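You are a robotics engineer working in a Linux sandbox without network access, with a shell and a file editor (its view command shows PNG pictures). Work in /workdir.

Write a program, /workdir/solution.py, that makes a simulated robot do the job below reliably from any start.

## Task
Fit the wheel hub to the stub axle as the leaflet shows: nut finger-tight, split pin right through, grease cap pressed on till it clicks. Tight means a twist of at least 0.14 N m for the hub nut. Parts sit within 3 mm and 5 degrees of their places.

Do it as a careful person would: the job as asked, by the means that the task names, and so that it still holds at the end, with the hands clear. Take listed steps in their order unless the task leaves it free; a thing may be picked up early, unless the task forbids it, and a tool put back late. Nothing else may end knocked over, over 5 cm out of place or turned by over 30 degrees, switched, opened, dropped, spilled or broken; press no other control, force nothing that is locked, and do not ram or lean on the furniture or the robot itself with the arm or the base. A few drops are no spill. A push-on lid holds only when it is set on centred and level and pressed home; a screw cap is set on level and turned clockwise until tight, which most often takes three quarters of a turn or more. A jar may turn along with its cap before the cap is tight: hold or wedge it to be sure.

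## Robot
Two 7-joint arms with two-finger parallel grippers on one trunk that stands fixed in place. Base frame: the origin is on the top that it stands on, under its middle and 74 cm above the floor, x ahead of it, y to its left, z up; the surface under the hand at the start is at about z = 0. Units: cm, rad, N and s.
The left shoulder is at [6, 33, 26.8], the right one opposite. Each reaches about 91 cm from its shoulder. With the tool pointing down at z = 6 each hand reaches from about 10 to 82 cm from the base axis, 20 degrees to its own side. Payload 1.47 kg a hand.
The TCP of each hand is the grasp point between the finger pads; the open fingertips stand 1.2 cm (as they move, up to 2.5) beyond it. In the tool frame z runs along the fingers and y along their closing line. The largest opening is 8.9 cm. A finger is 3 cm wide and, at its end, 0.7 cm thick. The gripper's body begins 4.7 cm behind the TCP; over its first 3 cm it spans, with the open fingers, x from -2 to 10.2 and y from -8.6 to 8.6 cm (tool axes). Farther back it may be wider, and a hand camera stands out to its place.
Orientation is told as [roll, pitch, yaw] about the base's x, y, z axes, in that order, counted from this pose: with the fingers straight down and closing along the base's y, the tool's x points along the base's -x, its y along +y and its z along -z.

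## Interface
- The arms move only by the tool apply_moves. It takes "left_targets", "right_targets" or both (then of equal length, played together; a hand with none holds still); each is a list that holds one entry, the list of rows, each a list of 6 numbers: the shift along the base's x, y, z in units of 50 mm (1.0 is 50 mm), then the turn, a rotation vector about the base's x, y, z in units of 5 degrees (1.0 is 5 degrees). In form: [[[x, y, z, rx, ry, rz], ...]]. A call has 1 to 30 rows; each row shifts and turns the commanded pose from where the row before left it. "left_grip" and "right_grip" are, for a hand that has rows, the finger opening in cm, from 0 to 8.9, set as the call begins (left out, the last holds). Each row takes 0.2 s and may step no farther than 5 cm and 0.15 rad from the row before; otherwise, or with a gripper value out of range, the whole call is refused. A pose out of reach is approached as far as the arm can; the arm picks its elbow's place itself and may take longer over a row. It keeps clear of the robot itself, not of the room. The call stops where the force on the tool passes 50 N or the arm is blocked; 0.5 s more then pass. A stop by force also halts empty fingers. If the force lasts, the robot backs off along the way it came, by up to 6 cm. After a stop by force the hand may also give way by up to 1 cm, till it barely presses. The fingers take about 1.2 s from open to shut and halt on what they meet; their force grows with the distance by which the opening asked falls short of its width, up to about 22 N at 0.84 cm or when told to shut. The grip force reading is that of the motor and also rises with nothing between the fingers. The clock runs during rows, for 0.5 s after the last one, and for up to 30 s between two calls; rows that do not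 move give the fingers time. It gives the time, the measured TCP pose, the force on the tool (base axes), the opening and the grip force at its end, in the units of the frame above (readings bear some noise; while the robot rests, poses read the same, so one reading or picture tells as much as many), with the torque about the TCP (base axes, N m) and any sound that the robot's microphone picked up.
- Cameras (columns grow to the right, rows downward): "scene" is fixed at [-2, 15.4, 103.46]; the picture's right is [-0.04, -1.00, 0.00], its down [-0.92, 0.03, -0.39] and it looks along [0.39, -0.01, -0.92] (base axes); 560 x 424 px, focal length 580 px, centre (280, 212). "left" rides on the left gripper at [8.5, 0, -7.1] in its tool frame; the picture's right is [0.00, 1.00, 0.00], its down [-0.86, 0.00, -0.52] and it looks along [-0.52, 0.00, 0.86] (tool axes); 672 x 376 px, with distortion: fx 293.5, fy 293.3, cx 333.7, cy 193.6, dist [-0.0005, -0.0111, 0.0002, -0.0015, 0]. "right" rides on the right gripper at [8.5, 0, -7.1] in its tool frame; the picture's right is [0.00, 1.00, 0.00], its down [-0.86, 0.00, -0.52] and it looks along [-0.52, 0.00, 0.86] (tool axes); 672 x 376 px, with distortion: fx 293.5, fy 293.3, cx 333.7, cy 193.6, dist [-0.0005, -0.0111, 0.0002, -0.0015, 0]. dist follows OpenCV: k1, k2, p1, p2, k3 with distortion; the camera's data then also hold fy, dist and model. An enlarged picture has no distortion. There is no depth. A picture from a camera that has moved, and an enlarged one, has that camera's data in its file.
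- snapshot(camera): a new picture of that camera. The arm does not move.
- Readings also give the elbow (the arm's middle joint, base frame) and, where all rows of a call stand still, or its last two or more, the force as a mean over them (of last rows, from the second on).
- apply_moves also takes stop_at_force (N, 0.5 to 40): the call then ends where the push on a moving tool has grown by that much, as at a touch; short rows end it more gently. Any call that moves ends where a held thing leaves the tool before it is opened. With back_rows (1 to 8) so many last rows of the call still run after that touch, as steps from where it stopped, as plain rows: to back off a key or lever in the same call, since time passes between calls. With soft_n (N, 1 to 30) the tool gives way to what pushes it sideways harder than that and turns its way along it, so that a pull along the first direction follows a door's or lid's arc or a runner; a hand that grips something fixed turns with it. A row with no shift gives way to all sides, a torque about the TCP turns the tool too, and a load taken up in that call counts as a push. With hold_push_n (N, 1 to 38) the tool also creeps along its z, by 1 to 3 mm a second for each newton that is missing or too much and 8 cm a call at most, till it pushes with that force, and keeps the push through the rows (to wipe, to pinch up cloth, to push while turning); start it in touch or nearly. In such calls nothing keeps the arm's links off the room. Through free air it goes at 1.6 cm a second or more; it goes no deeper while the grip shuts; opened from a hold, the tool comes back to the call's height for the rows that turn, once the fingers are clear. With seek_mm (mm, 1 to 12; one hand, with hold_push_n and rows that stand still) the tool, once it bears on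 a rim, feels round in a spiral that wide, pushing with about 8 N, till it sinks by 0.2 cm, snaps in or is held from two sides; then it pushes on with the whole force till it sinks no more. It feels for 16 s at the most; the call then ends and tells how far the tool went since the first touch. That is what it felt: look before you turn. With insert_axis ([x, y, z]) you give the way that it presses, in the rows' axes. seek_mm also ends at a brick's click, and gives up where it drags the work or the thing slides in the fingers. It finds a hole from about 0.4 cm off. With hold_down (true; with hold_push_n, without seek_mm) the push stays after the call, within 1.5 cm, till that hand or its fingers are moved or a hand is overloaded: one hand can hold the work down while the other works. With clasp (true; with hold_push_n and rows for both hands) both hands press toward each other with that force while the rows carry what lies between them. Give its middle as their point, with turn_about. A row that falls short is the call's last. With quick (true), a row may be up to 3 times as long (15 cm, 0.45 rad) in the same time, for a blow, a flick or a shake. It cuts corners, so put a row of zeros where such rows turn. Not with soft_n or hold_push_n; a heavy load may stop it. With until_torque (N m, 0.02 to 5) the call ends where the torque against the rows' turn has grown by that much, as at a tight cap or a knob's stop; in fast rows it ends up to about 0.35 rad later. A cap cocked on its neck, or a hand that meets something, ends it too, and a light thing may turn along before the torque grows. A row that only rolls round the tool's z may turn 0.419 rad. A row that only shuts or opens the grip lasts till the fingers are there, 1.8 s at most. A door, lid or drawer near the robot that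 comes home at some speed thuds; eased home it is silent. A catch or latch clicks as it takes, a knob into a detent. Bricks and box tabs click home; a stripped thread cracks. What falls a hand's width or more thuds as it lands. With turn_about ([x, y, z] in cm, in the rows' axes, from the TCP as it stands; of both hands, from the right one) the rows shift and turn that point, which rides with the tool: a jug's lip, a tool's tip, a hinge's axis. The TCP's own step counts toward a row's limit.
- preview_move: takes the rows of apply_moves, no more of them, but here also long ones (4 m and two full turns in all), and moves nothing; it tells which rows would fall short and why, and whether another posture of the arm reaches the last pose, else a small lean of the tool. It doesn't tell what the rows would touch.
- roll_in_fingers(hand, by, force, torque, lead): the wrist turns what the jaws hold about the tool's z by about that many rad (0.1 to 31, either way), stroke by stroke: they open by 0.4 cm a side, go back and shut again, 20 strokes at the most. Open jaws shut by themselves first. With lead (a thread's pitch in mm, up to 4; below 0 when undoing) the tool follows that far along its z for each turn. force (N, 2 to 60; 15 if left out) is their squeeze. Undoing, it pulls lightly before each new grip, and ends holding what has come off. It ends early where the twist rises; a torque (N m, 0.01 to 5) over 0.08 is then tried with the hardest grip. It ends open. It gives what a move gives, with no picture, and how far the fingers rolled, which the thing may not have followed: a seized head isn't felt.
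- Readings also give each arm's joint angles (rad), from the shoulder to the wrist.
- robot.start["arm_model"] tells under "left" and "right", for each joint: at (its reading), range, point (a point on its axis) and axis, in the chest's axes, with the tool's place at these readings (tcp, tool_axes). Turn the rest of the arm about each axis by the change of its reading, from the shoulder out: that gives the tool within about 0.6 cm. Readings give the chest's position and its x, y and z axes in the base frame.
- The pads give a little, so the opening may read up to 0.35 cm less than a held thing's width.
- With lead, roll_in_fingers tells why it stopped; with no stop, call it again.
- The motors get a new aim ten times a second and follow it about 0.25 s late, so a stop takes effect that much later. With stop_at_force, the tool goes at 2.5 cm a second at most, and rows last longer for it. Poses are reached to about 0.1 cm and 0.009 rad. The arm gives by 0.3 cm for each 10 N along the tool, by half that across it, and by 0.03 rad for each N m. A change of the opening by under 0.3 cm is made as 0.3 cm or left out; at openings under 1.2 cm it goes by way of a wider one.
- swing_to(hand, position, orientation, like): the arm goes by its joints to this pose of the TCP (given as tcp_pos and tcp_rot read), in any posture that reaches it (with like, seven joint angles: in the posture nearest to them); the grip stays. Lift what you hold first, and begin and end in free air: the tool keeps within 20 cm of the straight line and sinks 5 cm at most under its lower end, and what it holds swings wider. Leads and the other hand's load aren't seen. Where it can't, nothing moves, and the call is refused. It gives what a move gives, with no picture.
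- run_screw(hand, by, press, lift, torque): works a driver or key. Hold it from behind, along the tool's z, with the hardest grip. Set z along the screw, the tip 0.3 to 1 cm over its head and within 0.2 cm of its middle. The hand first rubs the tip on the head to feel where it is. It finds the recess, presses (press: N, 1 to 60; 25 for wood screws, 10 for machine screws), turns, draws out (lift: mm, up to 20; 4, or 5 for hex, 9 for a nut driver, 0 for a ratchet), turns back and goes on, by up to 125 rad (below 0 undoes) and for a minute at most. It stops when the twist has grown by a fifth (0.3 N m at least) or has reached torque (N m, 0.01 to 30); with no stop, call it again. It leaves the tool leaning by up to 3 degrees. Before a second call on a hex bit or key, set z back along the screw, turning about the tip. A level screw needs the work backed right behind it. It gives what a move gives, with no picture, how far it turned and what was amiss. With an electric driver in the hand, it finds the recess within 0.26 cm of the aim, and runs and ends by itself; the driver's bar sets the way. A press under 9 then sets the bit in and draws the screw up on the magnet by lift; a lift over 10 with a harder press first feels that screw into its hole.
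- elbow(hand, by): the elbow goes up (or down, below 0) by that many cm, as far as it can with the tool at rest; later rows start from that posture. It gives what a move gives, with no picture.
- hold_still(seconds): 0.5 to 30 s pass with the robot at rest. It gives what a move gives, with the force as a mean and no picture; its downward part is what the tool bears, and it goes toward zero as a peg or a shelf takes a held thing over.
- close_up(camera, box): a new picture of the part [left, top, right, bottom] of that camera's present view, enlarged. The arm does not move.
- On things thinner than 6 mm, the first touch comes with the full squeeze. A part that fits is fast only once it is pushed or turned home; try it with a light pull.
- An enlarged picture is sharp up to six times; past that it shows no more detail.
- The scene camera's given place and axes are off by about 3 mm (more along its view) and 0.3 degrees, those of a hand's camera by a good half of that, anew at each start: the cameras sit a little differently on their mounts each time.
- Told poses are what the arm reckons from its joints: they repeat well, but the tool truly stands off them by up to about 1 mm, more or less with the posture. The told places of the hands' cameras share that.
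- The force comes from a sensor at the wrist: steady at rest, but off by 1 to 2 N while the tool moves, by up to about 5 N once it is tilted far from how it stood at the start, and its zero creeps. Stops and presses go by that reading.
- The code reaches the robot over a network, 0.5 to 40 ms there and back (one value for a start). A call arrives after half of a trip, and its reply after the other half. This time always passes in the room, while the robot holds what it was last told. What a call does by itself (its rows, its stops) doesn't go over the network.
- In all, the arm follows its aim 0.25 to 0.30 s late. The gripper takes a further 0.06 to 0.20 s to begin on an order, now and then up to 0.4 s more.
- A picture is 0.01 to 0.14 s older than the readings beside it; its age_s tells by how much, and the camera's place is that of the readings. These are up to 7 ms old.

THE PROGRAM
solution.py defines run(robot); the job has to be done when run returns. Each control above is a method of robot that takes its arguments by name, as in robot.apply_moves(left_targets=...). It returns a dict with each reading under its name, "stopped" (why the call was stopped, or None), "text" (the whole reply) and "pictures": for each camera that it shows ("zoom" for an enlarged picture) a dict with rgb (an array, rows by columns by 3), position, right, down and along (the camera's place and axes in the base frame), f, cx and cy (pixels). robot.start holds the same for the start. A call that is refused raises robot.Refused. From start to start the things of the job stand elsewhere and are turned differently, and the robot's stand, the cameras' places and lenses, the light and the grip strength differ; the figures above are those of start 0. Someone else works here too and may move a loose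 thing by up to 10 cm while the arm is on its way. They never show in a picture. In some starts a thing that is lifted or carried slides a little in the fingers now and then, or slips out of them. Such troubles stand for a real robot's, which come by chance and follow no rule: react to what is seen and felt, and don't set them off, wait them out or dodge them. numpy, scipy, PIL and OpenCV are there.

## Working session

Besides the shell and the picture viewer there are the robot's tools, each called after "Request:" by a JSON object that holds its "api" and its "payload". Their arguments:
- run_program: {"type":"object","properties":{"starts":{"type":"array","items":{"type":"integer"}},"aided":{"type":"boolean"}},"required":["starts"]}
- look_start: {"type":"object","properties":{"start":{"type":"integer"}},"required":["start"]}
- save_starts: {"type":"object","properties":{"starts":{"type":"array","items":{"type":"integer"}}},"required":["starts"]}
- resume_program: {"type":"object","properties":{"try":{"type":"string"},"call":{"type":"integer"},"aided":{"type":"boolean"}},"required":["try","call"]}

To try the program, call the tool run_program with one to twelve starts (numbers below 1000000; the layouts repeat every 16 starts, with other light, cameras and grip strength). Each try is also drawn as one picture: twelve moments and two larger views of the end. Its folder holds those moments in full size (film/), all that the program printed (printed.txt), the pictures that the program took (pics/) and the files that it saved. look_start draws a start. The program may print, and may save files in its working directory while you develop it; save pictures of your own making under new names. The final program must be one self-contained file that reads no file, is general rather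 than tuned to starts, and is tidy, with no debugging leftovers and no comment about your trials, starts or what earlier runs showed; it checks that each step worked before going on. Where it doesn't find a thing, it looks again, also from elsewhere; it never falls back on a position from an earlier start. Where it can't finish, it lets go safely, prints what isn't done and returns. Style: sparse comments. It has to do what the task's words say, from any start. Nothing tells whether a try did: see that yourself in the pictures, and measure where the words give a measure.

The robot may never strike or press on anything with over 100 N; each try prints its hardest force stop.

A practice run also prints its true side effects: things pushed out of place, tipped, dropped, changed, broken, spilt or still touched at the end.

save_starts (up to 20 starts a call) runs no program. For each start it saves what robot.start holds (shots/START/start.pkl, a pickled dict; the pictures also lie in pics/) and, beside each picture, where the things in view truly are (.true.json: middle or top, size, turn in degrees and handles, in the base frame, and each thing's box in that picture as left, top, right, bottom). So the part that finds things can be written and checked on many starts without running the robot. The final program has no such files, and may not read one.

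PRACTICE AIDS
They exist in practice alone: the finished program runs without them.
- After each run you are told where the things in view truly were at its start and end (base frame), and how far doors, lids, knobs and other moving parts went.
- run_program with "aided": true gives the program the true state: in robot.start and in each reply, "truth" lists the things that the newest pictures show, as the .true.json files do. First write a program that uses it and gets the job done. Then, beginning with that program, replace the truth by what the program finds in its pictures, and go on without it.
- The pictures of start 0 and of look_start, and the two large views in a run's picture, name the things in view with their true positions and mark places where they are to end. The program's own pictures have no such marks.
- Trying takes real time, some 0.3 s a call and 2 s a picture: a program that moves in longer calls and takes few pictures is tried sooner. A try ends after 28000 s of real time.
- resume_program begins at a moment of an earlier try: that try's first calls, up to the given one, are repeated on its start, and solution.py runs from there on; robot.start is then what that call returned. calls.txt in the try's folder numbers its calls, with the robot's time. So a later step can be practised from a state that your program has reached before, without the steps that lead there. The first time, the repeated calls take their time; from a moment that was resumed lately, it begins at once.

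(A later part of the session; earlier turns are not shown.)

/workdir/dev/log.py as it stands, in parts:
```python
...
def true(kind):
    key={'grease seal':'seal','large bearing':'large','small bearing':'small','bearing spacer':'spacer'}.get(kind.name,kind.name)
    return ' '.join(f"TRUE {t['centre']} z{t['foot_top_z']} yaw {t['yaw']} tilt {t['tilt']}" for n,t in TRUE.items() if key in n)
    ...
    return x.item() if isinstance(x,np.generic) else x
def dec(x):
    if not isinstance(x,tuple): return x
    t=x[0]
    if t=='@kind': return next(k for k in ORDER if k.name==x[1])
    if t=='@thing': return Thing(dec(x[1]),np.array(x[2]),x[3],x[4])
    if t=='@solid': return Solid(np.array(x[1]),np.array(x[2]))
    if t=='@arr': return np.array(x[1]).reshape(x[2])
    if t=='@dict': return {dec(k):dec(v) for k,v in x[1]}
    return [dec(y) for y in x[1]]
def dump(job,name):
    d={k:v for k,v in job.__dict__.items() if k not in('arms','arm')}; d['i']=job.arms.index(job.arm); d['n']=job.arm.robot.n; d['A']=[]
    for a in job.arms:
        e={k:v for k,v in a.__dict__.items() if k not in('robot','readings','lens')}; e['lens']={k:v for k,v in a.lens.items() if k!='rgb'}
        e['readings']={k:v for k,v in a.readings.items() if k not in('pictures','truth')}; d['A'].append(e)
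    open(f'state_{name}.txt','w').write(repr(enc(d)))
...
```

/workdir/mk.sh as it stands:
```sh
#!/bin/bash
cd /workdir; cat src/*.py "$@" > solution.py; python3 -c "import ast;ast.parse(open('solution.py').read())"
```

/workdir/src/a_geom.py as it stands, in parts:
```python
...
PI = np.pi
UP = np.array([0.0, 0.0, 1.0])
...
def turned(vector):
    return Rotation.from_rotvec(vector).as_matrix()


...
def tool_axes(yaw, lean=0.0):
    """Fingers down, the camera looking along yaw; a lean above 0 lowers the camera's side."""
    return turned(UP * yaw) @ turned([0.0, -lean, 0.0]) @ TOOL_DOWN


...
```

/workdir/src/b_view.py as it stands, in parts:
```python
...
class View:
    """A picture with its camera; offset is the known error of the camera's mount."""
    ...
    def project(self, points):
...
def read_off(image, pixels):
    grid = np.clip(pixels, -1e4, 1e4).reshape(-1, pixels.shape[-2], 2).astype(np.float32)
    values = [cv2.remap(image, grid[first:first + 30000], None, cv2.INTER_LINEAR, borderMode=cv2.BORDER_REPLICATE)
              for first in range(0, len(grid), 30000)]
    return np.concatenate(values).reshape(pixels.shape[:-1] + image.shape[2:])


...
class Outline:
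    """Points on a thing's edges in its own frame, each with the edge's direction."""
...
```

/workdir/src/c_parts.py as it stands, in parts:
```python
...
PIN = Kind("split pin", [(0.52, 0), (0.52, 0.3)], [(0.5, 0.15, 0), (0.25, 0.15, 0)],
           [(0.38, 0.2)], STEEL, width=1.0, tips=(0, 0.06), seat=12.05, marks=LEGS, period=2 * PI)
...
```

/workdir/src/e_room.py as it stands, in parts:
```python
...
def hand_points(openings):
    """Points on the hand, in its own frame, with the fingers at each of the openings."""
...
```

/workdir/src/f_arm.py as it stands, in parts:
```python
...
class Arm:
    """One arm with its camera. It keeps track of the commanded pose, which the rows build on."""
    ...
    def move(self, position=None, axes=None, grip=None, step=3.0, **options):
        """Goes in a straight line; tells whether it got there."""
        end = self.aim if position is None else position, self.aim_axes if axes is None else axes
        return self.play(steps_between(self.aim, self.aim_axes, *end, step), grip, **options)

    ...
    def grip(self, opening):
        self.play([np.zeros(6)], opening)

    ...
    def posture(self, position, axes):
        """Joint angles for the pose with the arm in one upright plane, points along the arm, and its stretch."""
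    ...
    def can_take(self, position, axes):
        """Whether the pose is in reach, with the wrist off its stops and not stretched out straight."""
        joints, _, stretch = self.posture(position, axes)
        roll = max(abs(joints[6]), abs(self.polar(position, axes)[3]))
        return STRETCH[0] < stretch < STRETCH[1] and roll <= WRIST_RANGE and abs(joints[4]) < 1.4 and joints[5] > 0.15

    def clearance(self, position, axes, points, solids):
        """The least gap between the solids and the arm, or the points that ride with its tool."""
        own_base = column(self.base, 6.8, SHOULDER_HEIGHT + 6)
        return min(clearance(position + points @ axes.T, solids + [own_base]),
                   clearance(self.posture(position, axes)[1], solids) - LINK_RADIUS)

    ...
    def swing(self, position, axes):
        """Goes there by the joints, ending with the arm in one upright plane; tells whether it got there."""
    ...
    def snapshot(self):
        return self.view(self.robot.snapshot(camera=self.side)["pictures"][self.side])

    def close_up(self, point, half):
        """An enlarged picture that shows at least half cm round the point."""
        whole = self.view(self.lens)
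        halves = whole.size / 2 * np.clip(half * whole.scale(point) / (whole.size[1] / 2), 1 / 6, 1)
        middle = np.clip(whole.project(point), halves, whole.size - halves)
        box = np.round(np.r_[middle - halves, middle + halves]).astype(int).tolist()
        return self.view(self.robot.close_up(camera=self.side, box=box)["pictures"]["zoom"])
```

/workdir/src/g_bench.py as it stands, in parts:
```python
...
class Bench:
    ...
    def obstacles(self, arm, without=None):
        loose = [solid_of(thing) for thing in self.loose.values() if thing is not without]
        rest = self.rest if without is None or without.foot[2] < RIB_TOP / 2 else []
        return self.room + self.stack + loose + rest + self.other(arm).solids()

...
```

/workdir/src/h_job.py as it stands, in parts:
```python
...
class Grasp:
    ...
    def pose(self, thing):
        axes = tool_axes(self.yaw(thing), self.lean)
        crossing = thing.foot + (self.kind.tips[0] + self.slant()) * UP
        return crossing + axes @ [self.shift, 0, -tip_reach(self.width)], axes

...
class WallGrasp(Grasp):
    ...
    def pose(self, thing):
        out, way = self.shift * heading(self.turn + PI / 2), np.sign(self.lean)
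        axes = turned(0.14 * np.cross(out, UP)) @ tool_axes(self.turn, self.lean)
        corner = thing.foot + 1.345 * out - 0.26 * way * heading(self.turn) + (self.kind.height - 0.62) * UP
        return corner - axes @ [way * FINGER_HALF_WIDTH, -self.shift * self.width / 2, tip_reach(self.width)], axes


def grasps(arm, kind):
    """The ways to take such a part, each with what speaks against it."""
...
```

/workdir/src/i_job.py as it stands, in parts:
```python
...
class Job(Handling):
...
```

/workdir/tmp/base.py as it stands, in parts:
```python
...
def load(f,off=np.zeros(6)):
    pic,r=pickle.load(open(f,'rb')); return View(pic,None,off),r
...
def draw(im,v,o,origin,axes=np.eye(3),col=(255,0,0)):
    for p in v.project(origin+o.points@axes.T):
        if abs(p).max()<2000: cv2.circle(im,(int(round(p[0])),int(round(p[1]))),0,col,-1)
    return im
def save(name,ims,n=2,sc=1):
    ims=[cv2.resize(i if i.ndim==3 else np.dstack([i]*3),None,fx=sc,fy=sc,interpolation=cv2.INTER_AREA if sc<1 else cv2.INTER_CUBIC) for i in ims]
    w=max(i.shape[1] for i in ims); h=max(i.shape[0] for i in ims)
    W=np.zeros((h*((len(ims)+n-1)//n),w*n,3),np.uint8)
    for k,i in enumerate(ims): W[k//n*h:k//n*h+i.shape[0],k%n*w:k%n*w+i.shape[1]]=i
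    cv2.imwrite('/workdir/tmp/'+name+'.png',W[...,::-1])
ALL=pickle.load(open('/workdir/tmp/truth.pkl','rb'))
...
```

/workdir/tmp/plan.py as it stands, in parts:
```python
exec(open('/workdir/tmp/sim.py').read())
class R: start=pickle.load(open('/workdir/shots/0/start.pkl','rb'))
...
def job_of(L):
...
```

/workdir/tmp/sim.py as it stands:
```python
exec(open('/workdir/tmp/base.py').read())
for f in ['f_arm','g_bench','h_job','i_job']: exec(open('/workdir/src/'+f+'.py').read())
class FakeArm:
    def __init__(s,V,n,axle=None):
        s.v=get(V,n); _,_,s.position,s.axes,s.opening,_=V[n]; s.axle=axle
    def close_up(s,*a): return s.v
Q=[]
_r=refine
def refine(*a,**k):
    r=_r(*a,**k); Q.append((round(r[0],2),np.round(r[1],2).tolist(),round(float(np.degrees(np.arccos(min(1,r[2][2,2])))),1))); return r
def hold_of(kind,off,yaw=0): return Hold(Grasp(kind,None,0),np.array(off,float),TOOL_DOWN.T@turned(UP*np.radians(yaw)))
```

```bash
cd /workdir; dev/lg 037_start33 0 4000 260 | awk '/state split pin/{p=1} /state centring/{p=0} p'; echo; dev/lg 037_start39 0 4000 200 | tail -14; dev/lg 037_start39 0 4000 200 | grep -E "split pin|thrust washer \[|calibrate" | head; echo; dev/lg 037_start45 130 160 220
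```

```text
 554.6 state split pin #406
 554.6 plan_grasp -> <right turn 0 lean 0 shift 1.25> 
 560.0 approach -> <split pin [62.81 -37.8 1.3] 166.1 q0.84> <right turn 0 lean 0 shift 1.25> #410 TRUE [61.2,-37.4,1.5] z[1.3,1.6] yaw -13.0 tilt 0
 564.7 #414 [64.05,-38.14,3.93] F [-0.6,0.3,0.9] ['st 9: touch']
 570.7 pick -> <hold [-1.31 -0. 2.54] pitch 0.0 yaw 0.1> p[63.96 -38.1 10.9] F[-0.3 0.2 0.1] Mz0.0 o0.96 g27.7
 575.4 measure_hold -> <hold [-1.13 -0. 2.53] pitch 0.0 yaw 0.5> #421 A0.58[37.34 -23.11 13.53]t0 B0.67[36.18 -21.89 11.92]t7 o0.96 g28.0 was [-1.31 -0. 2.54] TRUE [36.0,-21.9,13.6] z[13.4,13.8] yaw -45.0 tilt 4
 576.2 axle_in -> [33.38 -19.12 0.08] from [33.33 -19.05 0.08]
 577.4 #425 [37.13,-22.96,14.79] F [-0.2,0.3,0.2] ['st 6: the held thing left the tool']
 589.5 fit_pin -> <split pin [34.36 -20.1 12.3] 134.8 q0.00> #432TRUE [36.4,-18.9,8.3] z[8.1,8.4] yaw -100.0 tilt 179
 589.5 fit ======== split pin #432

 511.2 TROUBLE in plan_grasp : there is no room to take the split pin p[36.75 -15.56 19.01] F[0. -0.9 0.3] Mz0.0 o4.17 g0.0
 513.0 put_back #348
 513.0 TROUBLE in plan_grasp : there is no room to take the split pin p[36.75 -15.56 19.01] F[-0.1 -0.8 0.3] Mz0.0 o4.17 g0.0
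 514.8 put_back #349
 514.8 TROUBLE in plan_grasp : there is no room to take the split pin p[36.75 -15.56 19.01] F[-0.1 -0.9 0.2] Mz0.0 o4.17 g0.0
 516.6 put_back #350
 516.6 TROUBLE in plan_grasp : there is no room to take the split pin p[36.75 -15.56 19.01] F[0. -0.8 0.4] Mz0.0 o4.17 g0.1
 518.4 put_back #351
 518.4 TROUBLE in plan_grasp : there is no room to take the split pin p[36.75 -15.56 19.01] F[-0.1 -0.8 0.2] Mz0.0 o4.17 g0.0
 520.1 put_back #352
 520.1 TROUBLE in plan_grasp : there is no room to take the split pin p[36.75 -15.56 19.01] F[0.1 -0.9 0.3] Mz0.0 o4.17 g0.0
 521.9 put_back #353
 521.9 TROUBLE in plan_grasp : there is no room to take the split pin p[36.75 -15.56 19.01] F[-0.1 -0.8 0.2] Mz0.0 o4.17 g0.1
 523.7 put_back #354
 49.2 calibrate right [36.75 -15.57 -0.03] 135.1 [-0.1 0.03 0.09 0.32 -0.2 -0.08]
 53.8 note #41<split pin [58.36 -20.54 1.3] 163.3 q0.79>
 53.8 note #41<thrust washer [50.87 -18.33 1.31] -0.0 q0.58>
 340.0 approach -> <thrust washer [50.94 -18.51 1.37] -0.0 q0.87> <right turn 135 lean 0 shift 0> #244 TRUE [50.9,-18.5,1.5] z[1.3,1.8] yaw -17.0 tilt 0
 361.6 on_axle -> <thrust washer [36.75 -15.59 10.2] -0.0 q0.83> True #260 A0.83[36.75 -15.59 10.2]t0 B0.72[36.75 -15.55 10.45]t4 TRUE [36.7,-15.6,10.4] z[10.2,10.7] yaw 73.0 tilt 0
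 509.3 state split pin #346
 509.3 TROUBLE in plan_grasp : there is no room to take the split pin p[36.76 -15.58 18.99] F[-0.1 -0.8 0.] Mz0.0 o4.17 g0.2
 511.2 TROUBLE in plan_grasp : there is no room to take the split pin p[36.75 -15.56 19.01] F[0. -0.9 0.3] Mz0.0 o4.17 g0.0
 513.0 TROUBLE in plan_grasp : there is no room to take the split pin p[36.75 -15.56 19.01] F[-0.1 -0.8 0.3] Mz0.0 o4.17 g0.0
 514.8 TROUBLE in plan_grasp : there is no room to take the split pin p[36.75 -15.56 19.01] F[-0.1 -0.9 0.2] Mz0.0 o4.17 g0.0

 130.3 axle_in -> [29.62 -8.52 -0.07] from [29.61 -8.55 -0.07]
 130.3 on_axle -> <large bearing [29.64 -8.52 7.75] 0.0 q0.81> False #96 A0.08[29.77 -8.59 4.93]t0 B0.81[29.64 -8.52 7.75]t14 TRUE [29.5,-8.5,8.5] z[7.1,9.9] yaw 25.0 tilt 14
 130.3 TROUBLE in slide_on : the large bearing does not sit in its place p[29.64 -8.47 18.94] F[-0.1 -0.2 0.1] Mz0.0 o6.03 g0.2
 132.2 put_back #97
 132.2 axle_in -> [29.63 -8.52 -0.07] from [29.61 -8.55 -0.07]
 132.2 on_axle -> <large bearing [29.64 -8.52 7.75] 0.1 q0.77> False #98 A0.06[29.78 -8.6 4.93]t0 B0.77[29.64 -8.52 7.75]t14 TRUE [29.5,-8.5,8.5] z[7.1,9.9] yaw 25.0 tilt 14
 140.3 retake -> <hold [0.03 0. 1.94] pitch -0.3 yaw 0.2> p[29.62 -8.54 9.69] F[-0.1 -0.3 0.1] Mz0.0 o4.85 g27.5
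 144.0 measure_hold -> <hold [-0.9 0.01 2.73] pitch -9.3 yaw 0.2> #106 A0.23[29.67 -8.49 13.78]t0 B0.36[28.98 -9.18 12.99]t9 o4.85 g27.1 was [0.03 0. 1.94] TRUE [29.5,-8.5,14.6] z[13.2,16.0] yaw 24.0 tilt 14
 145.3 measure_hold -> <hold [-0.9 0. 2.73] pitch -9.3 yaw 0.2> #108 A0.30[29.59 -8.54 13.79]t0 B0.33[29.65 -8.49 13.85]t0 o4.85 g27.5 was [-0.9 0.01 2.73] TRUE [30.3,-7.7,15.2] z[14.0,16.4] yaw 25.0 tilt 7
 147.0 #111 [30.6,-7.54,14.87] F [-0.3,0.0,-1.2] ['st 7: touch']
 149.0 #112 [30.54,-7.54,13.95] F [-0.6,-0.1,0.0] ['st 6: touch']
 152.2 measure_hold #114 A0.13[29.69 -8.47 13.77]t0 B0.19[30.57 -7.57 14.48]t18 o4.74 g25.2 was [-0.9 0. 2.73] TRUE [30.6,-7.4,15.0] z[12.0,18.1] yaw 14.0 tilt 47
 152.2 TROUBLE in check_hold : the large bearing is not in the hand as it should be p[30.55 -7.62 16.33] F[-0.2 0.1 -1.1] Mz0.0 o4.74 g25.2
 156.5 put_back #117
 158.4 axle_in -> [29.64 -8.54 -0.07] from [29.61 -8.55 -0.07]
 158.4 on_axle False #120 A0.05[29.61 -8.57 4.93]t0 B0.22[29.62 -8.55 5.27]t17 TRUE [31.5,3.4,2.2] z[-1.2,5.6] yaw 139.0 tilt 103
```

```bash
cd /workdir && dev/lg 037_start42 100 260 220 | head -40; grep -h TROUBLE runs/037_start*/printed.txt | sed -e 's/TROUBLE [0-9.]* //' | sort | uniq -c | sort -rn
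```

```text
 100.4 look_round #72 missing ['grease seal']
 104.9 look_round #76 missing ['grease seal']
 109.8 look_round #80 missing ['grease seal']
 114.7 look_round #85 missing ['grease seal']
 119.4 note #89<grease seal [15.81 6.02 0.01] -0.0 q0.56>
 119.4 look_round #90 missing []
 119.4 plan_grasp -> <right turn 140 lean 0 shift -0.4> 
 127.7 approach -> <grease seal [15.86 5.98 0.09] 0.0 q0.40> <right turn 140 lean 0 shift -0.4> #95 TRUE [15.8,6.0,0.4] z[0.0,0.7] yaw 87.0 tilt 0
 132.1 #99 [15.57,6.29,1.84] F [-0.1,0.2,1.4] ['st 16: touch']
 139.6 pick -> <hold [0.44 0. 2.52] pitch 0.3 yaw 0.2> p[15.53 6.2 9.46] F[0. 0.4 0.2] Mz0.01 o4.12 g1.8
 147.0 measure_hold -> <hold [0.26 -0.01 2.92] pitch 18.9 yaw 0.2> #108 A0.20[29.81 -15.55 13.79]t0 B0.46[29.65 -15.7 13.38]t19 o5.24 g25.2 was [0.44 0. 2.52] TRUE [29.6,-15.8,13.4] z[10.2,16.6] yaw 162.0 tilt 49
 147.0 #109 [28.94,-16.39,16.52] F [0.0,0.7,0.3] ['st 3: the held thing left the tool']
 148.4 TROUBLE in check_hold : the grease seal is not in the hand as it should be p[28.94 -16.39 16.52] F[0. 0.7 0.3] Mz-0.02 o4.0 g0.1
 150.2 put_back #110
 153.7 axle_in -> [29.7 -15.55 -0.01] from [29.7 -15.55 -0.01]
 153.7 on_axle -> <grease seal [29.79 -15.38 4.7] -1.1 q0.67> False #115 A0.31[29.82 -15.52 4.2]t0 B0.67[29.79 -15.38 4.7]t14 TRUE [29.9,-15.3,5.1] z[4.0,6.1] yaw -168.0 tilt 10
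 165.1 TROUBLE in retake : the fingers missed the grease seal p[29.72 -15.38 15.5] F[0.2 0.2 0.5] Mz0.0 o7.08 g0.1
 166.8 put_back #121
 170.7 axle_in -> [29.73 -15.54 -0.01] from [29.7 -15.55 -0.01]
 170.7 on_axle -> <grease seal [29.79 -15.38 4.68] -1.4 q0.74> False #126 A0.36[29.74 -15.37 4.22]t0 B0.74[29.79 -15.38 4.68]t16 TRUE [29.9,-15.3,5.1] z[4.0,6.1] yaw -168.0 tilt 10
 182.1 TROUBLE in retake : the fingers missed the grease seal p[29.76 -15.4 15.48] F[-0.1 -0.1 0.6] Mz-0.01 o7.08 g0.0
 183.8 put_back #132
 187.7 axle_in -> [29.7 -15.55 -0.01] from [29.7 -15.55 -0.01]
 187.7 on_axle -> <grease seal [29.78 -15.38 4.68] -1.1 q0.66> False #137 A0.32[29.79 -15.47 4.23]t0 B0.66[29.78 -15.38 4.68]t15 TRUE [29.9,-15.3,5.1] z[4.0,6.1] yaw -168.0 tilt 10
 199.0 TROUBLE in retake : the fingers missed the grease seal p[29.69 -15.45 15.45] F[0.3 0.2 0.2] Mz0.01 o7.08 g0.0
 200.8 put_back #143
 204.7 axle_in -> [29.71 -15.53 -0.01] from [29.7 -15.55 -0.01]
 204.7 on_axle -> <grease seal [29.79 -15.37 4.66] -1.2 q0.67> False #148 A0.37[29.86 -15.35 4.2]t0 B0.67[29.79 -15.37 4.66]t14 TRUE [29.9,-15.3,5.1] z[4.0,6.1] yaw -168.0 tilt 10
 215.4 TROUBLE in retake : the fingers missed the grease seal p[29.73 -15.45 15.48] F[0.1 -0.1 0.5] Mz0.01 o7.08 g0.1
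 217.2 put_back #154
 221.1 axle_in -> [29.7 -15.55 -0.01] from [29.7 -15.55 -0.01]
 221.1 on_axle -> <grease seal [29.78 -15.38 4.7] -1.2 q0.67> False #159 A0.30[29.81 -15.52 4.19]t0 B0.67[29.78 -15.38 4.7]t15 TRUE [29.9,-15.3,5.1] z[4.0,6.1] yaw -168.0 tilt 10
 234.0 TROUBLE in retake : the fingers missed the grease seal p[29.73 -15.46 15.44] F[0.2 0.3 0.3] Mz0.01 o7.08 g0.0
 235.7 put_back #167
 239.6 axle_in -> [29.71 -15.54 -0.01] from [29.7 -15.55 -0.01]
 239.6 on_axle -> <grease seal [29.78 -15.38 4.69] -1.2 q0.67> False #172 A0.31[29.82 -15.51 4.19]t0 B0.67[29.78 -15.38 4.69]t15 TRUE [29.9,-15.3,5.1] z[4.0,6.1] yaw -168.0 tilt 10
 252.3 TROUBLE in retake : the fingers missed the grease seal p[29.7 -15.39 15.43] F[0. 0.2 0.1] Mz0.02 o7.08 g0.0
 254.1 put_back #180
     18 the large bearing is not in the hand as it should be
     15 the centring ring does not go down the axle
     10 the large bearing does not sit in its place
      8 there is no room to take the split pin
      8 the fingers missed the grease seal
      4 the large bearing does not go down the axle
      2 the left arm was held up on its way
      2 the large bearing was not found
      2 the hand could not get at the grease seal
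      1 the hand could not get at the centring ring
      1 the hand could not get at the bearing spacer
      1 the grease seal is not in the hand as it should be
      1 the fingers missed the centring ring
      1 the centring ring does not sit in its place
```

```bash
cd /workdir && ls runs | sed 's/_start.*//' | uniq -c | tail -16; grep -H "left the tool" runs/03*/log.txt | sed -e 's/  */ /g; s/runs.//; s/.log.txt//' | cut -c1-170; echo; grep -H "not in the hand" runs/03[0-7]*/printed.txt | sed -e 's/runs.//; s/.printed.txt//' | grep -v large | cut -c1-150
```

```text
     12 024
      1 025
      1 026
      1 027
      1 028
     12 029
      2 030
      2 031
      1 032
      2 033
      1 034
      2 035
      4 036
     12 037
      1 038
      1 039
030_start36: 150.8 #113 apply_moves [18.53, -1.53, 3.27] F [0.1, 0.0, 0.0] ['stopped in row 3 (right hand): the held thing left the tool']
030_start36: 178.3 #133 apply_moves [18.53, -1.48, 3.14] F [0.1, -0.2, -0.2] ['stopped in row 3 (right hand): the held thing left the tool']
031_start36: 225.3 #163 apply_moves [19.2, -1.07, 3.9] F [-0.3, -1.0, 1.5] ['stopped in row 1 (right hand): the held thing left the tool']
035_start36: 92.2 #67 apply_moves [20.26, -1.69, 5.34] F [0.0, 0.2, -0.1] ['stopped in row 3 (right hand): the held thing left the tool']
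035_start36: 132.7 #98 apply_moves [18.97, -1.15, 5.76] F [0.4, -0.1, 0.2] ['stopped in row 4 (right hand): the held thing left the tool']
035_start36: 166.1 #125 apply_moves [18.02, -0.56, 5.54] F [0.1, 0.1, -0.3] ['stopped in row 4 (right hand): the held thing left the tool']
035_start36: 204.6 #152 apply_moves [16.92, -0.1, 5.38] F [0.4, -0.1, -0.1] ['stopped in row 3 (right hand): the held thing left the tool']
035_start37: 159.4 #114 apply_moves [44.54, 37.29, 5.7] F [-0.3, 0.4, -0.2] ['stopped in row 4 (left hand): the held thing left the tool']
035_start37: 194.5 #143 apply_moves [45.17, 37.64, 5.2] F [-0.3, -0.5, -0.1] ['stopped in row 3 (left hand): the held thing left the tool']
037_start33: 95.5 #77 apply_moves [10.94, -18.09, 2.62] F [-0.2, -0.1, 2.3] ['stopped in row 1 (right hand): the held thing left the tool']
037_start33: 577.4 #425 apply_moves [37.13, -22.96, 14.79] F [-0.2, 0.3, 0.2] ['stopped in row 6 (right hand): the held thing left the tool']
037_start35: 539.2 #375 apply_moves [29.69, 10.23, 19.12] F [-0.3, -0.2, 0.0] ['heard: thud', 'stopped in row 8 (left hand): the held thing left the tool']
037_start42: 147.0 #109 apply_moves [28.94, -16.39, 16.52] F [0.0, 0.7, 0.3] ['stopped in row 3 (right hand): the held thing left the tool']

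037_start42:TROUBLE 148.4 the grease seal is not in the hand as it should be
```

```bash
cd /workdir && python3 - <<'E'
import json,glob
f=sorted(glob.glob('/workdir/shots/0/pics/*.true.json'))
print(f)
d=json.load(open(f[0])); print({k:(v if k!='things' else len(v)) for k,v in d.items()})
names=set()
for g in glob.glob('/workdir/shots/*/pics/*.true.json'):
    for t in json.load(open(g))['things']: names.add(t['name'])
print(names)
for g in f:
    for t in json.load(open(g))['things']:
        if 'pin' in t['name']: print(t)
E
ls tmp/*.png | head -50; ls notes* 2>/dev/null
```

```text
['/workdir/shots/0/pics/000_left.true.json', '/workdir/shots/0/pics/000_right.true.json', '/workdir/shots/0/pics/000_scene.true.json']
{'time_s': 0.0, 'things': 13}
{'grease cap', 'split pin', 'hub nut', 'wheel hub', 'small taper bearing', 'ribbed parts rest', 'slotted nut lock', 'leaflet', 'orange centring ring', 'brown grease seal', 'thrust washer', 'large taper bearing', 'black bearing spacer'}
{'name': 'split pin', 'centre': [27.4, -12.2, 1.5], 'size': [4.1, 1.0, 0.3], 'yaw': -117.0, 'tilt': 0, 'foot_top_z': [1.3, 1.6]}
{'name': 'split pin', 'centre': [27.4, -12.2, 1.5], 'size': [4.1, 1.0, 0.3], 'yaw': -117.0, 'tilt': 0, 'foot_top_z': [1.3, 1.6], 'box': [181, -10, 204, 1]}
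{'name': 'split pin', 'centre': [27.4, -12.2, 1.5], 'size': [4.1, 1.0, 0.3], 'yaw': -117.0, 'tilt': 0, 'foot_top_z': [1.3, 1.6], 'box': [414, 274, 435, 285]}
tmp/a.png
tmp/b.png
tmp/leaf.png
tmp/m.png
tmp/sc0.png
tmp/sc1.png
tmp/sc2.png
tmp/sc3.png
```

View /workdir/tmp/leaf.png

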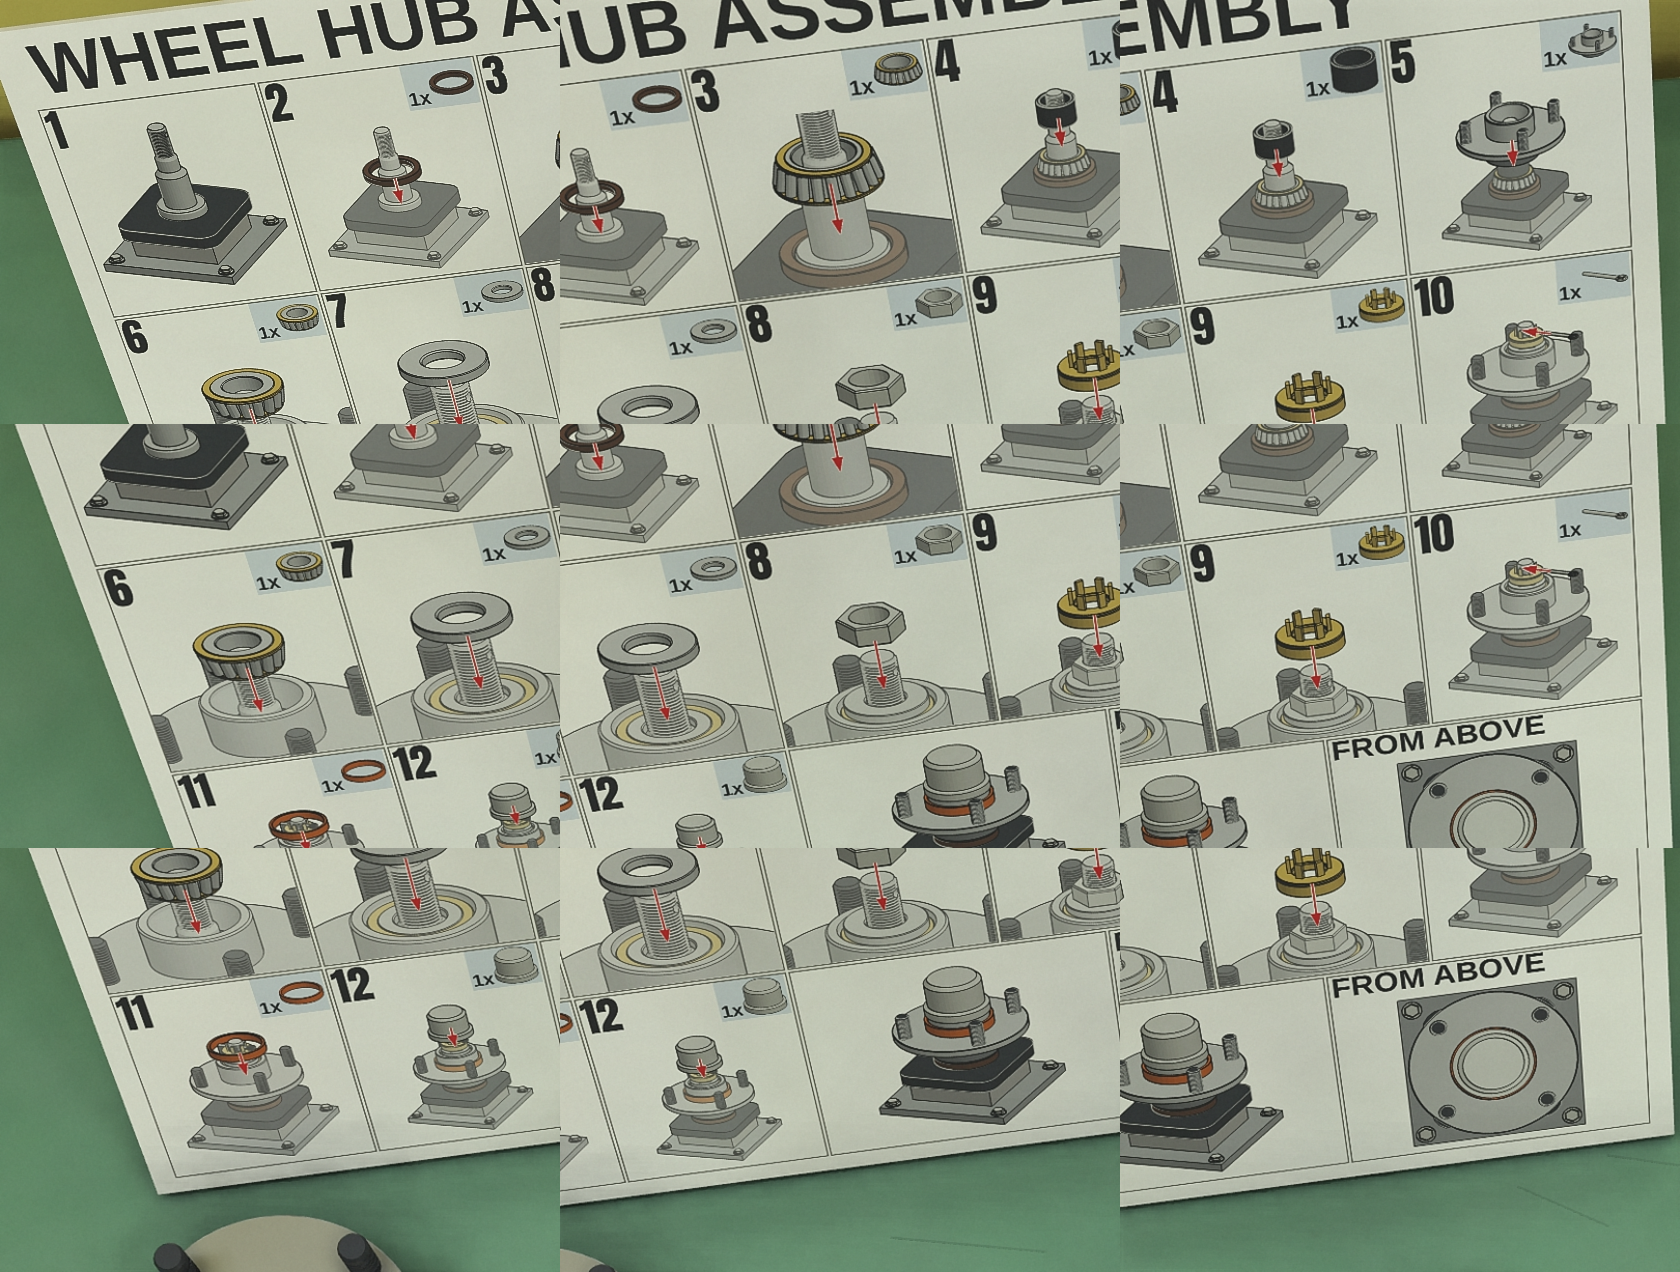

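```bash
cd /workdir && cat > tmp/st.py <<'E'
exec(open('/workdir/tmp/sim.py').read())
_src=open('/workdir/dev/log.py').read()
exec(_src[_src.index('def dec('):_src.index('def dump(')])
def state_of(run,name):
    f=glob.glob(f'/workdir/runs/{run}*/state_*{name}*.txt')[0]
    d=dec(eval(open(f).read())); job=Job.__new__(Job); d.pop('n'); job.arms=[]
    for e in d.pop('A'):
        a=Arm.__new__(Arm); a.__dict__.update(e); a.lens['rgb']=np.zeros((376,672,3),np.uint8); job.arms.append(a)
    job.arm=job.arms[d.pop('i')]; job.__dict__.update(d); return job
E
cat > tmp/t1.py <<'E'
exec(open('/workdir/tmp/st.py').read())
j=state_of('037_start39','pin'); th=j.loose[PIN]; print(th, ALL[7]['leaflet'])
for arm in j.arms:
  for c,g in grasps(arm,PIN):
    p,ax=g.pose(th); sol=j.obstacles(arm,th); pts=hand_points([g.opening,g.width])
    print(arm.side,round(g.turn,1),g.lean,arm.can_take(p,ax),arm.can_take(p-7*ax[:,2],ax),arm.posture(p,ax)[0],[ (i,round(arm.clearance(p,ax,pts,[s]),1),round(arm.clearance(p-7*ax[:,2]+8*UP,ax,pts,[s]),1)) for i,s in enumerate(sol) if min(arm.clearance(p,ax,pts,[s]),arm.clearance(p-7*ax[:,2]+8*UP,ax,pts,[s]))<1.5])
j0=job_of(7); print(j.room[3].offsets,j0.room[3].offsets, j.room[3].normals[0], j0.room[3].normals[0])
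E
python3 tmp/t1.py
```

```text
Thing(kind=Kind(name='split pin', profile=[(0.52, 0), (0.52, 0.3)], rims=[(0.5, 0.15, 0), (0.25, 0.15, 0)], face=[(0.38, 0.2)], colour=((-0.15, -0.15, 0.5), (0.12, 0.4, 9)), width=1.0, tips=(0, 0.06), seat=12.05, marks=Outline(points=array([[ 0.55 , -0.15 ,  0.15 ],
       [ 0.631, -0.15 ,  0.15 ],
       [ 0.711, -0.15 ,  0.15 ],
       [ 0.792, -0.15 ,  0.15 ],
       [ 0.872, -0.15 ,  0.15 ],
       [ 0.953, -0.15 ,  0.15 ],
       [ 1.033, -0.15 ,  0.15 ],
       [ 1.114, -0.15 ,  0.15 ],
       [ 1.194, -0.15 ,  0.15 ],
       [ 1.275, -0.15 ,  0.15 ],
       [ 1.356, -0.15 ,  0.15 ],
       [ 1.436, -0.15 ,  0.15 ],
       [ 1.517, -0.15 ,  0.15 ],
       [ 1.597, -0.15 ,  0.15 ],
       [ 1.678, -0.15 ,  0.15 ],
       [ 1.758, -0.15 ,  0.15 ],
       [ 1.839, -0.15 ,  0.15 ],
       [ 1.919, -0.15 ,  0.15 ],
       [ 2.   , -0.15 ,  0.15 ],
       [ 2.081, -0.15 ,  0.15 ],
       [ 2.161, -0.15 ,  0.15 ],
       [ 2.242, -0.15 ,  0.15 ],
       [ 2.322, -0.15 ,  0.15 ],
       [ 2.403, -0.15 ,  0.15 ],
       [ 2.483, -0.15 ,  0.15 ],
       [ 2.564, -0.15 ,  0.15 ],
       [ 2.644, -0.15 ,  0.15 ],
       [ 2.725, -0.15 ,  0.15 ],
       [ 2.806, -0.15 ,  0.15 ],
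       [ 2.886, -0.15 ,  0.15 ],
       [ 2.967, -0.15 ,  0.15 ],
       [ 3.047, -0.15 ,  0.15 ],
       [ 3.128, -0.15 ,  0.15 ],
       [ 3.208, -0.15 ,  0.15 ],
       [ 3.289, -0.15 ,  0.15 ],
       [ 3.369, -0.15 ,  0.15 ],
       [ 3.45 , -0.15 ,  0.15 ],
       [ 0.55 ,  0.15 ,  0.15 ],
       [ 0.631,  0.15 ,  0.15 ],
       [ 0.711,  0.15 ,  0.15 ],
       [ 0.792,  0.15 ,  0.15 ],
       [ 0.872,  0.15 ,  0.15 ],
       [ 0.953,  0.15 ,  0.15 ],
       [ 1.033,  0.15 ,  0.15 ],
       [ 1.114,  0.15 ,  0.15 ],
       [ 1.194,  0.15 ,  0.15 ],
       [ 1.275,  0.15 ,  0.15 ],
       [ 1.356,  0.15 ,  0.15 ],
       [ 1.436,  0.15 ,  0.15 ],
       [ 1.517,  0.15 ,  0.15 ],
       [ 1.597,  0.15 ,  0.15 ],
       [ 1.678,  0.15 ,  0.15 ],
       [ 1.758,  0.15 ,  0.15 ],
       [ 1.839,  0.15 ,  0.15 ],
       [ 1.919,  0.15 ,  0.15 ],
       [ 2.   ,  0.15 ,  0.15 ],
       [ 2.081,  0.15 ,  0.15 ],
       [ 2.161,  0.15 ,  0.15 ],
       [ 2.242,  0.15 ,  0.15 ],
       [ 2.322,  0.15 ,  0.15 ],
       [ 2.403,  0.15 ,  0.15 ],
       [ 2.483,  0.15 ,  0.15 ],
       [ 2.564,  0.15 ,  0.15 ],
       [ 2.644,  0.15 ,  0.15 ],
       [ 2.725,  0.15 ,  0.15 ],
       [ 2.806,  0.15 ,  0.15 ],
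       [ 2.886,  0.15 ,  0.15 ],
       [ 2.967,  0.15 ,  0.15 ],
       [ 3.047,  0.15 ,  0.15 ],
       [ 3.128,  0.15 ,  0.15 ],
       [ 3.208,  0.15 ,  0.15 ],
       [ 3.289,  0.15 ,  0.15 ],
       [ 3.369,  0.15 ,  0.15 ],
       [ 3.45 ,  0.15 ,  0.15 ]]), tangents=array([[1., 0., 0.],
       [1., 0., 0.],
       [1., 0., 0.],
       [1., 0., 0.],
       [1., 0., 0.],
       [1., 0., 0.],
       [1., 0., 0.],
       [1., 0., 0.],
       [1., 0., 0.],
       [1., 0., 0.],
       [1., 0., 0.],
       [1., 0., 0.],
       [1., 0., 0.],
       [1., 0., 0.],
       [1., 0., 0.],
       [1., 0., 0.],
       [1., 0., 0.],
       [1., 0., 0.],
       [1., 0., 0.],
       [1., 0., 0.],
       [1., 0., 0.],
       [1., 0., 0.],
       [1., 0., 0.],
       [1., 0., 0.],
       [1., 0., 0.],
       [1., 0., 0.],
       [1., 0., 0.],
       [1., 0., 0.],
       [1., 0., 0.],
       [1., 0., 0.],
       [1., 0., 0.],
       [1., 0., 0.],
       [1., 0., 0.],
       [1., 0., 0.],
       [1., 0., 0.],
       [1., 0., 0.],
       [1., 0., 0.],
       [1., 0., 0.],
       [1., 0., 0.],
       [1., 0., 0.],
       [1., 0., 0.],
       [1., 0., 0.],
       [1., 0., 0.],
       [1., 0., 0.],
       [1., 0., 0.],
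       [1., 0., 0.],
       [1., 0., 0.],
       [1., 0., 0.],
       [1., 0., 0.],
       [1., 0., 0.],
       [1., 0., 0.],
       [1., 0., 0.],
       [1., 0., 0.],
       [1., 0., 0.],
       [1., 0., 0.],
       [1., 0., 0.],
       [1., 0., 0.],
       [1., 0., 0.],
       [1., 0., 0.],
       [1., 0., 0.],
       [1., 0., 0.],
       [1., 0., 0.],
       [1., 0., 0.],
       [1., 0., 0.],
       [1., 0., 0.],
       [1., 0., 0.],
       [1., 0., 0.],
       [1., 0., 0.],
       [1., 0., 0.],
       [1., 0., 0.],
       [1., 0., 0.],
       [1., 0., 0.],
       [1., 0., 0.],
       [1., 0., 0.]])), period=6.283185307179586, squeeze=0.0, flanks=None), foot=array([ 58.362, -20.537,   1.299]), yaw=2.850310833232678, quality=0.7946428656578064) {'name': 'leaflet', 'centre': [62.0, -1.6, 13.3], 'size': [42.0, 19.3, 26.5], 'yaw': -52.0, 'tilt': 0, 'foot_top_z': [0.0, 26.5], 'box': [191, 53, 608, 397]}
left 0 0 False False [ 0.789  1.308 -0.     0.511 -0.     1.322  0.497] [(3, np.float64(-5.4), np.float64(-1.0)), (20, np.float64(-4.2), np.float64(-4.3))]
left 0 -0.15 False False [ 0.812  1.323 -0.     0.511 -0.081  1.178  0.547] [(3, np.float64(-4.9), np.float64(0.8)), (20, np.float64(-5.4), np.float64(-5.7))]
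left 3.1 0 False False [ 0.789  1.308 -0.     0.511 -0.     1.322 -2.644] [(3, np.float64(-1.7), np.float64(3.5)), (20, np.float64(-4.2), np.float64(-4.3))]
left 3.1 0.15 False False [ 0.812  1.323 -0.     0.511 -0.081  1.178 -2.595] [(3, np.float64(-0.9), np.float64(4.8)), (20, np.float64(-5.4), np.float64(-5.7))]
right 0 0 True True [0.222 0.524 0.    1.912 0.    0.706 0.514] [(3, np.float64(-5.4), np.float64(-1.0))]
right 0 -0.15 True True [ 0.241  0.456  0.     2.062 -0.158  0.5    0.666] [(3, np.float64(-4.9), np.float64(0.8))]
right 3.1 0 True True [ 0.222  0.524  0.     1.912  0.     0.706 -2.628] [(3, np.float64(-1.7), np.float64(3.5))]
right 3.1 0.15 True True [ 0.241  0.456  0.     2.062 -0.158  0.5   -2.475] [(3, np.float64(-0.9), np.float64(4.8))]Traceback (most recent call last):
  File "/workdir/tmp/t1.py", line 7, in <module>
    j0=job_of(7); print(j.room[3].offsets,j0.room[3].offsets, j.room[3].normals[0], j0.room[3].normals[0])
       ^^^^^^
NameError: name 'job_of' is not defined
```

```bash
cd /workdir && cat > dev/hand.py <<'E'


def run(robot):
    import pickle
    job = Job(robot); a, b = job.arms; out = []
    b.move(np.array([45.0, -8, 30]))
    a.move(np.array([45.0, 33, 45]))
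    for yaw in (0, PI / 2):
        b.move(None, tool_axes(yaw))
        for o in (8.9, 5.5, 2.2):
            b.grip(o)
            r = robot.close_up(camera="scene", box=[250, 20, 530, 232])
            out.append((r["pictures"]["zoom"], b.position, b.axes, b.opening))
    b.move(None, tool_axes(0))
    ax = turned([PI / 2 - 0.52, 0, 0]).T @ tool_axes(-PI / 2)
    print(a.swing(np.array([45.0, 24, 28]), ax), a.position, a.axes)
    for yaw in (0, PI / 2):
        b.move(None, tool_axes(yaw))
        for o in (8.9, 5.5, 2.2):
            b.grip(o)
            out.append((robot.snapshot(camera="left")["pictures"]["left"], b.position, b.axes, b.opening))
    pickle.dump(out, open("hand.pkl", "wb"))
E
./mk.sh dev/hand.py; python3 - <<'E'
exec(open('/workdir/tmp/base.py').read())
ax = turned([PI / 2 - 0.52, 0, 0]).T @ tool_axes(-PI / 2); print(ax, ax@[-.52,0,.86], ax@[8.5,0,-7.1])
E
```

```text
[[-0.     1.     0.   ]
 [ 0.497  0.    -0.868]
 [-0.868 -0.    -0.497]] [ 0.    -1.005  0.024] [-0.    10.385 -3.849]
```

```bash
cd /workdir && sed -i 's/45.0, -8, 30/40.0, -8, 42/; s/45.0, 24, 28/40.0, 16, 50/; s/45.0, 33, 45/40.0, 33, 50/' dev/hand.py && ./mk.sh dev/hand.py
```

```text
(no output)
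```

Request:
{"api": "run_program", "payload": {"starts": [0], "aided": true}}

```text
start 0: the program ran to its end; ended at 35 s after 32 calls; force stops 0; side effects: none; picture: runs/040_start0/film.png
truly, at the start (base frame, cm): brown grease seal middle [30.3, 34.1, 0.4], turned -131.0 degrees; large taper bearing middle [57.2, 23.3, 0.8], turned 108.0 degrees; black bearing spacer middle [37.2, 23.3, 1.1], turned 34.0 degrees; wheel hub middle [47.9, 13.7, 2.7], turned 133.0 degrees; small taper bearing middle [46.4, 41.8, 0.7], turned -117.0 degrees; thrust washer middle [30.2, -6.7, 1.5], turned -117.0 degrees; slotted nut lock middle [18.1, 12.1, 0.9], turned 91.0 degrees; split pin middle [27.4, -12.2, 1.5], turned -117.0 degrees; orange centring ring middle [12.4, 19.0, 0.5], turned -136.0 degrees; hub nut middle [12.6, 6.0, 0.5], turned -91.0 degrees; grease cap middle [26.4, 5.5, 1.9], turned -73.0 degrees; leaflet middle [60.0, -0.7, 13.3], turned -140.0 degrees; ribbed parts rest middle [28.7, -9.6, 0.7], turned -117.0 degrees
truly, at the end (base frame, cm): brown grease seal middle [30.3, 34.1, 0.4], turned -131.0 degrees; large taper bearing middle [57.2, 23.3, 0.8], turned 108.0 degrees; black bearing spacer middle [37.2, 23.3, 1.1], turned 34.0 degrees; wheel hub middle [47.9, 13.7, 2.7], turned 133.0 degrees; small taper bearing middle [46.4, 41.8, 0.7], turned -117.0 degrees; thrust washer middle [30.2, -6.7, 1.5], turned -117.0 degrees; slotted nut lock middle [18.1, 12.1, 0.9], turned 91.0 degrees; split pin middle [27.4, -12.2, 1.5], turned -117.0 degrees; orange centring ring middle [12.4, 19.0, 0.5], turned -136.0 degrees; hub nut middle [12.6, 6.0, 0.5], turned -91.0 degrees; grease cap middle [26.4, 5.5, 1.9],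 turned -73.0 degrees; leaflet middle [60.0, -0.7, 13.3], turned -140.0 degrees; ribbed parts rest middle [28.7, -9.6, 0.7], turned -117.0 degrees
True [40.   15.98 49.96] [[ 2.08797252e-03  9.99991165e-01 -3.64844283e-03]
 [ 4.96698987e-01 -4.20366082e-03 -8.67912694e-01]
 [-8.67920363e-01  5.55111512e-17 -4.96703376e-01]]
```

```bash
cd /workdir && cat runs/040*/printed.txt; cat > tmp/t1.py <<'E'
exec(open('/workdir/tmp/sim.py').read())
O=pickle.load(open(glob.glob('/workdir/runs/040*/hand.pkl')[0],'rb'))
ims=[]
for pic,p,ax,o in O[6:]:
    v=View(pic); im=v.rgb.copy()
    pts=hand_points([o])
    draw(im,v,Outline(pts,pts),p,ax); ims.append(im)
save('m',ims,3)
E
python3 tmp/t1.py
```

```text
True [40.   15.98 49.96] [[ 2.08797252e-03  9.99991165e-01 -3.64844283e-03]
 [ 4.96698987e-01 -4.20366082e-03 -8.67912694e-01]
 [-8.67920363e-01  5.55111512e-17 -4.96703376e-01]]
```

View /workdir/tmp/m.png

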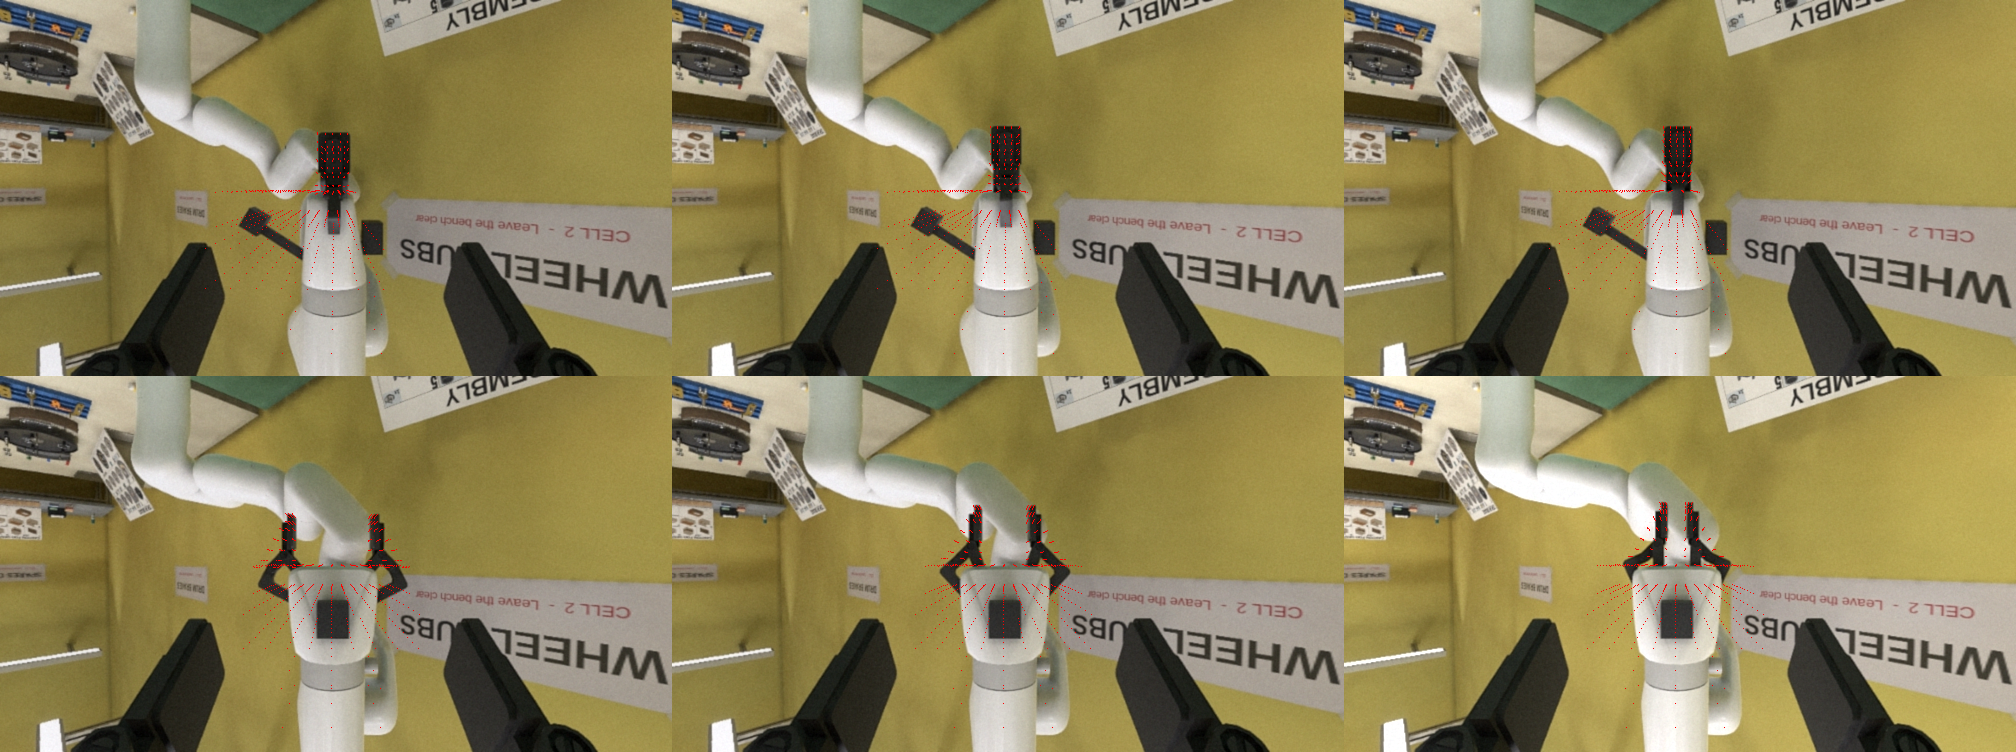

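```bash
cd /workdir && cat > tmp/t1.py <<'E'
exec(open('/workdir/tmp/sim.py').read())
O=pickle.load(open(glob.glob('/workdir/runs/040*/hand.pkl')[0],'rb'))
ims=[]
S=22
for k in (6,9,10,11):
    pic,p,ax,o=O[k]; v=View(pic); print((v.place-p)@ax)
    u,w=np.meshgrid(np.arange(-11,12,1/S),np.arange(-24,4,1/S))
    pts=np.stack([u,0*u,w],-1) if k==6 else np.stack([0*u,u,w],-1)
    im=read_off(v.rgb,v.project(p+pts@ax.T)).copy()
    for a in range(-10,12,2):
        x=int((a+11)*S); im[::3,x]=(255,0,0); cv2.putText(im,str(a),(x-8,12),0,0.4,(255,255,255))
    for b in range(-24,4,2):
        y=int((b+24)*S); im[y,::3]=(255,0,0); cv2.putText(im,str(b),(0,y),0,0.4,(255,255,255))
    ims.append(im)
save('m',ims,4)
E
python3 tmp/t1.py
```

```text
[-0.217 34.319 -4.151]
[-34.409  -0.143  -4.051]
[-34.409  -0.143  -4.061]
[-34.409  -0.143  -4.061]
```

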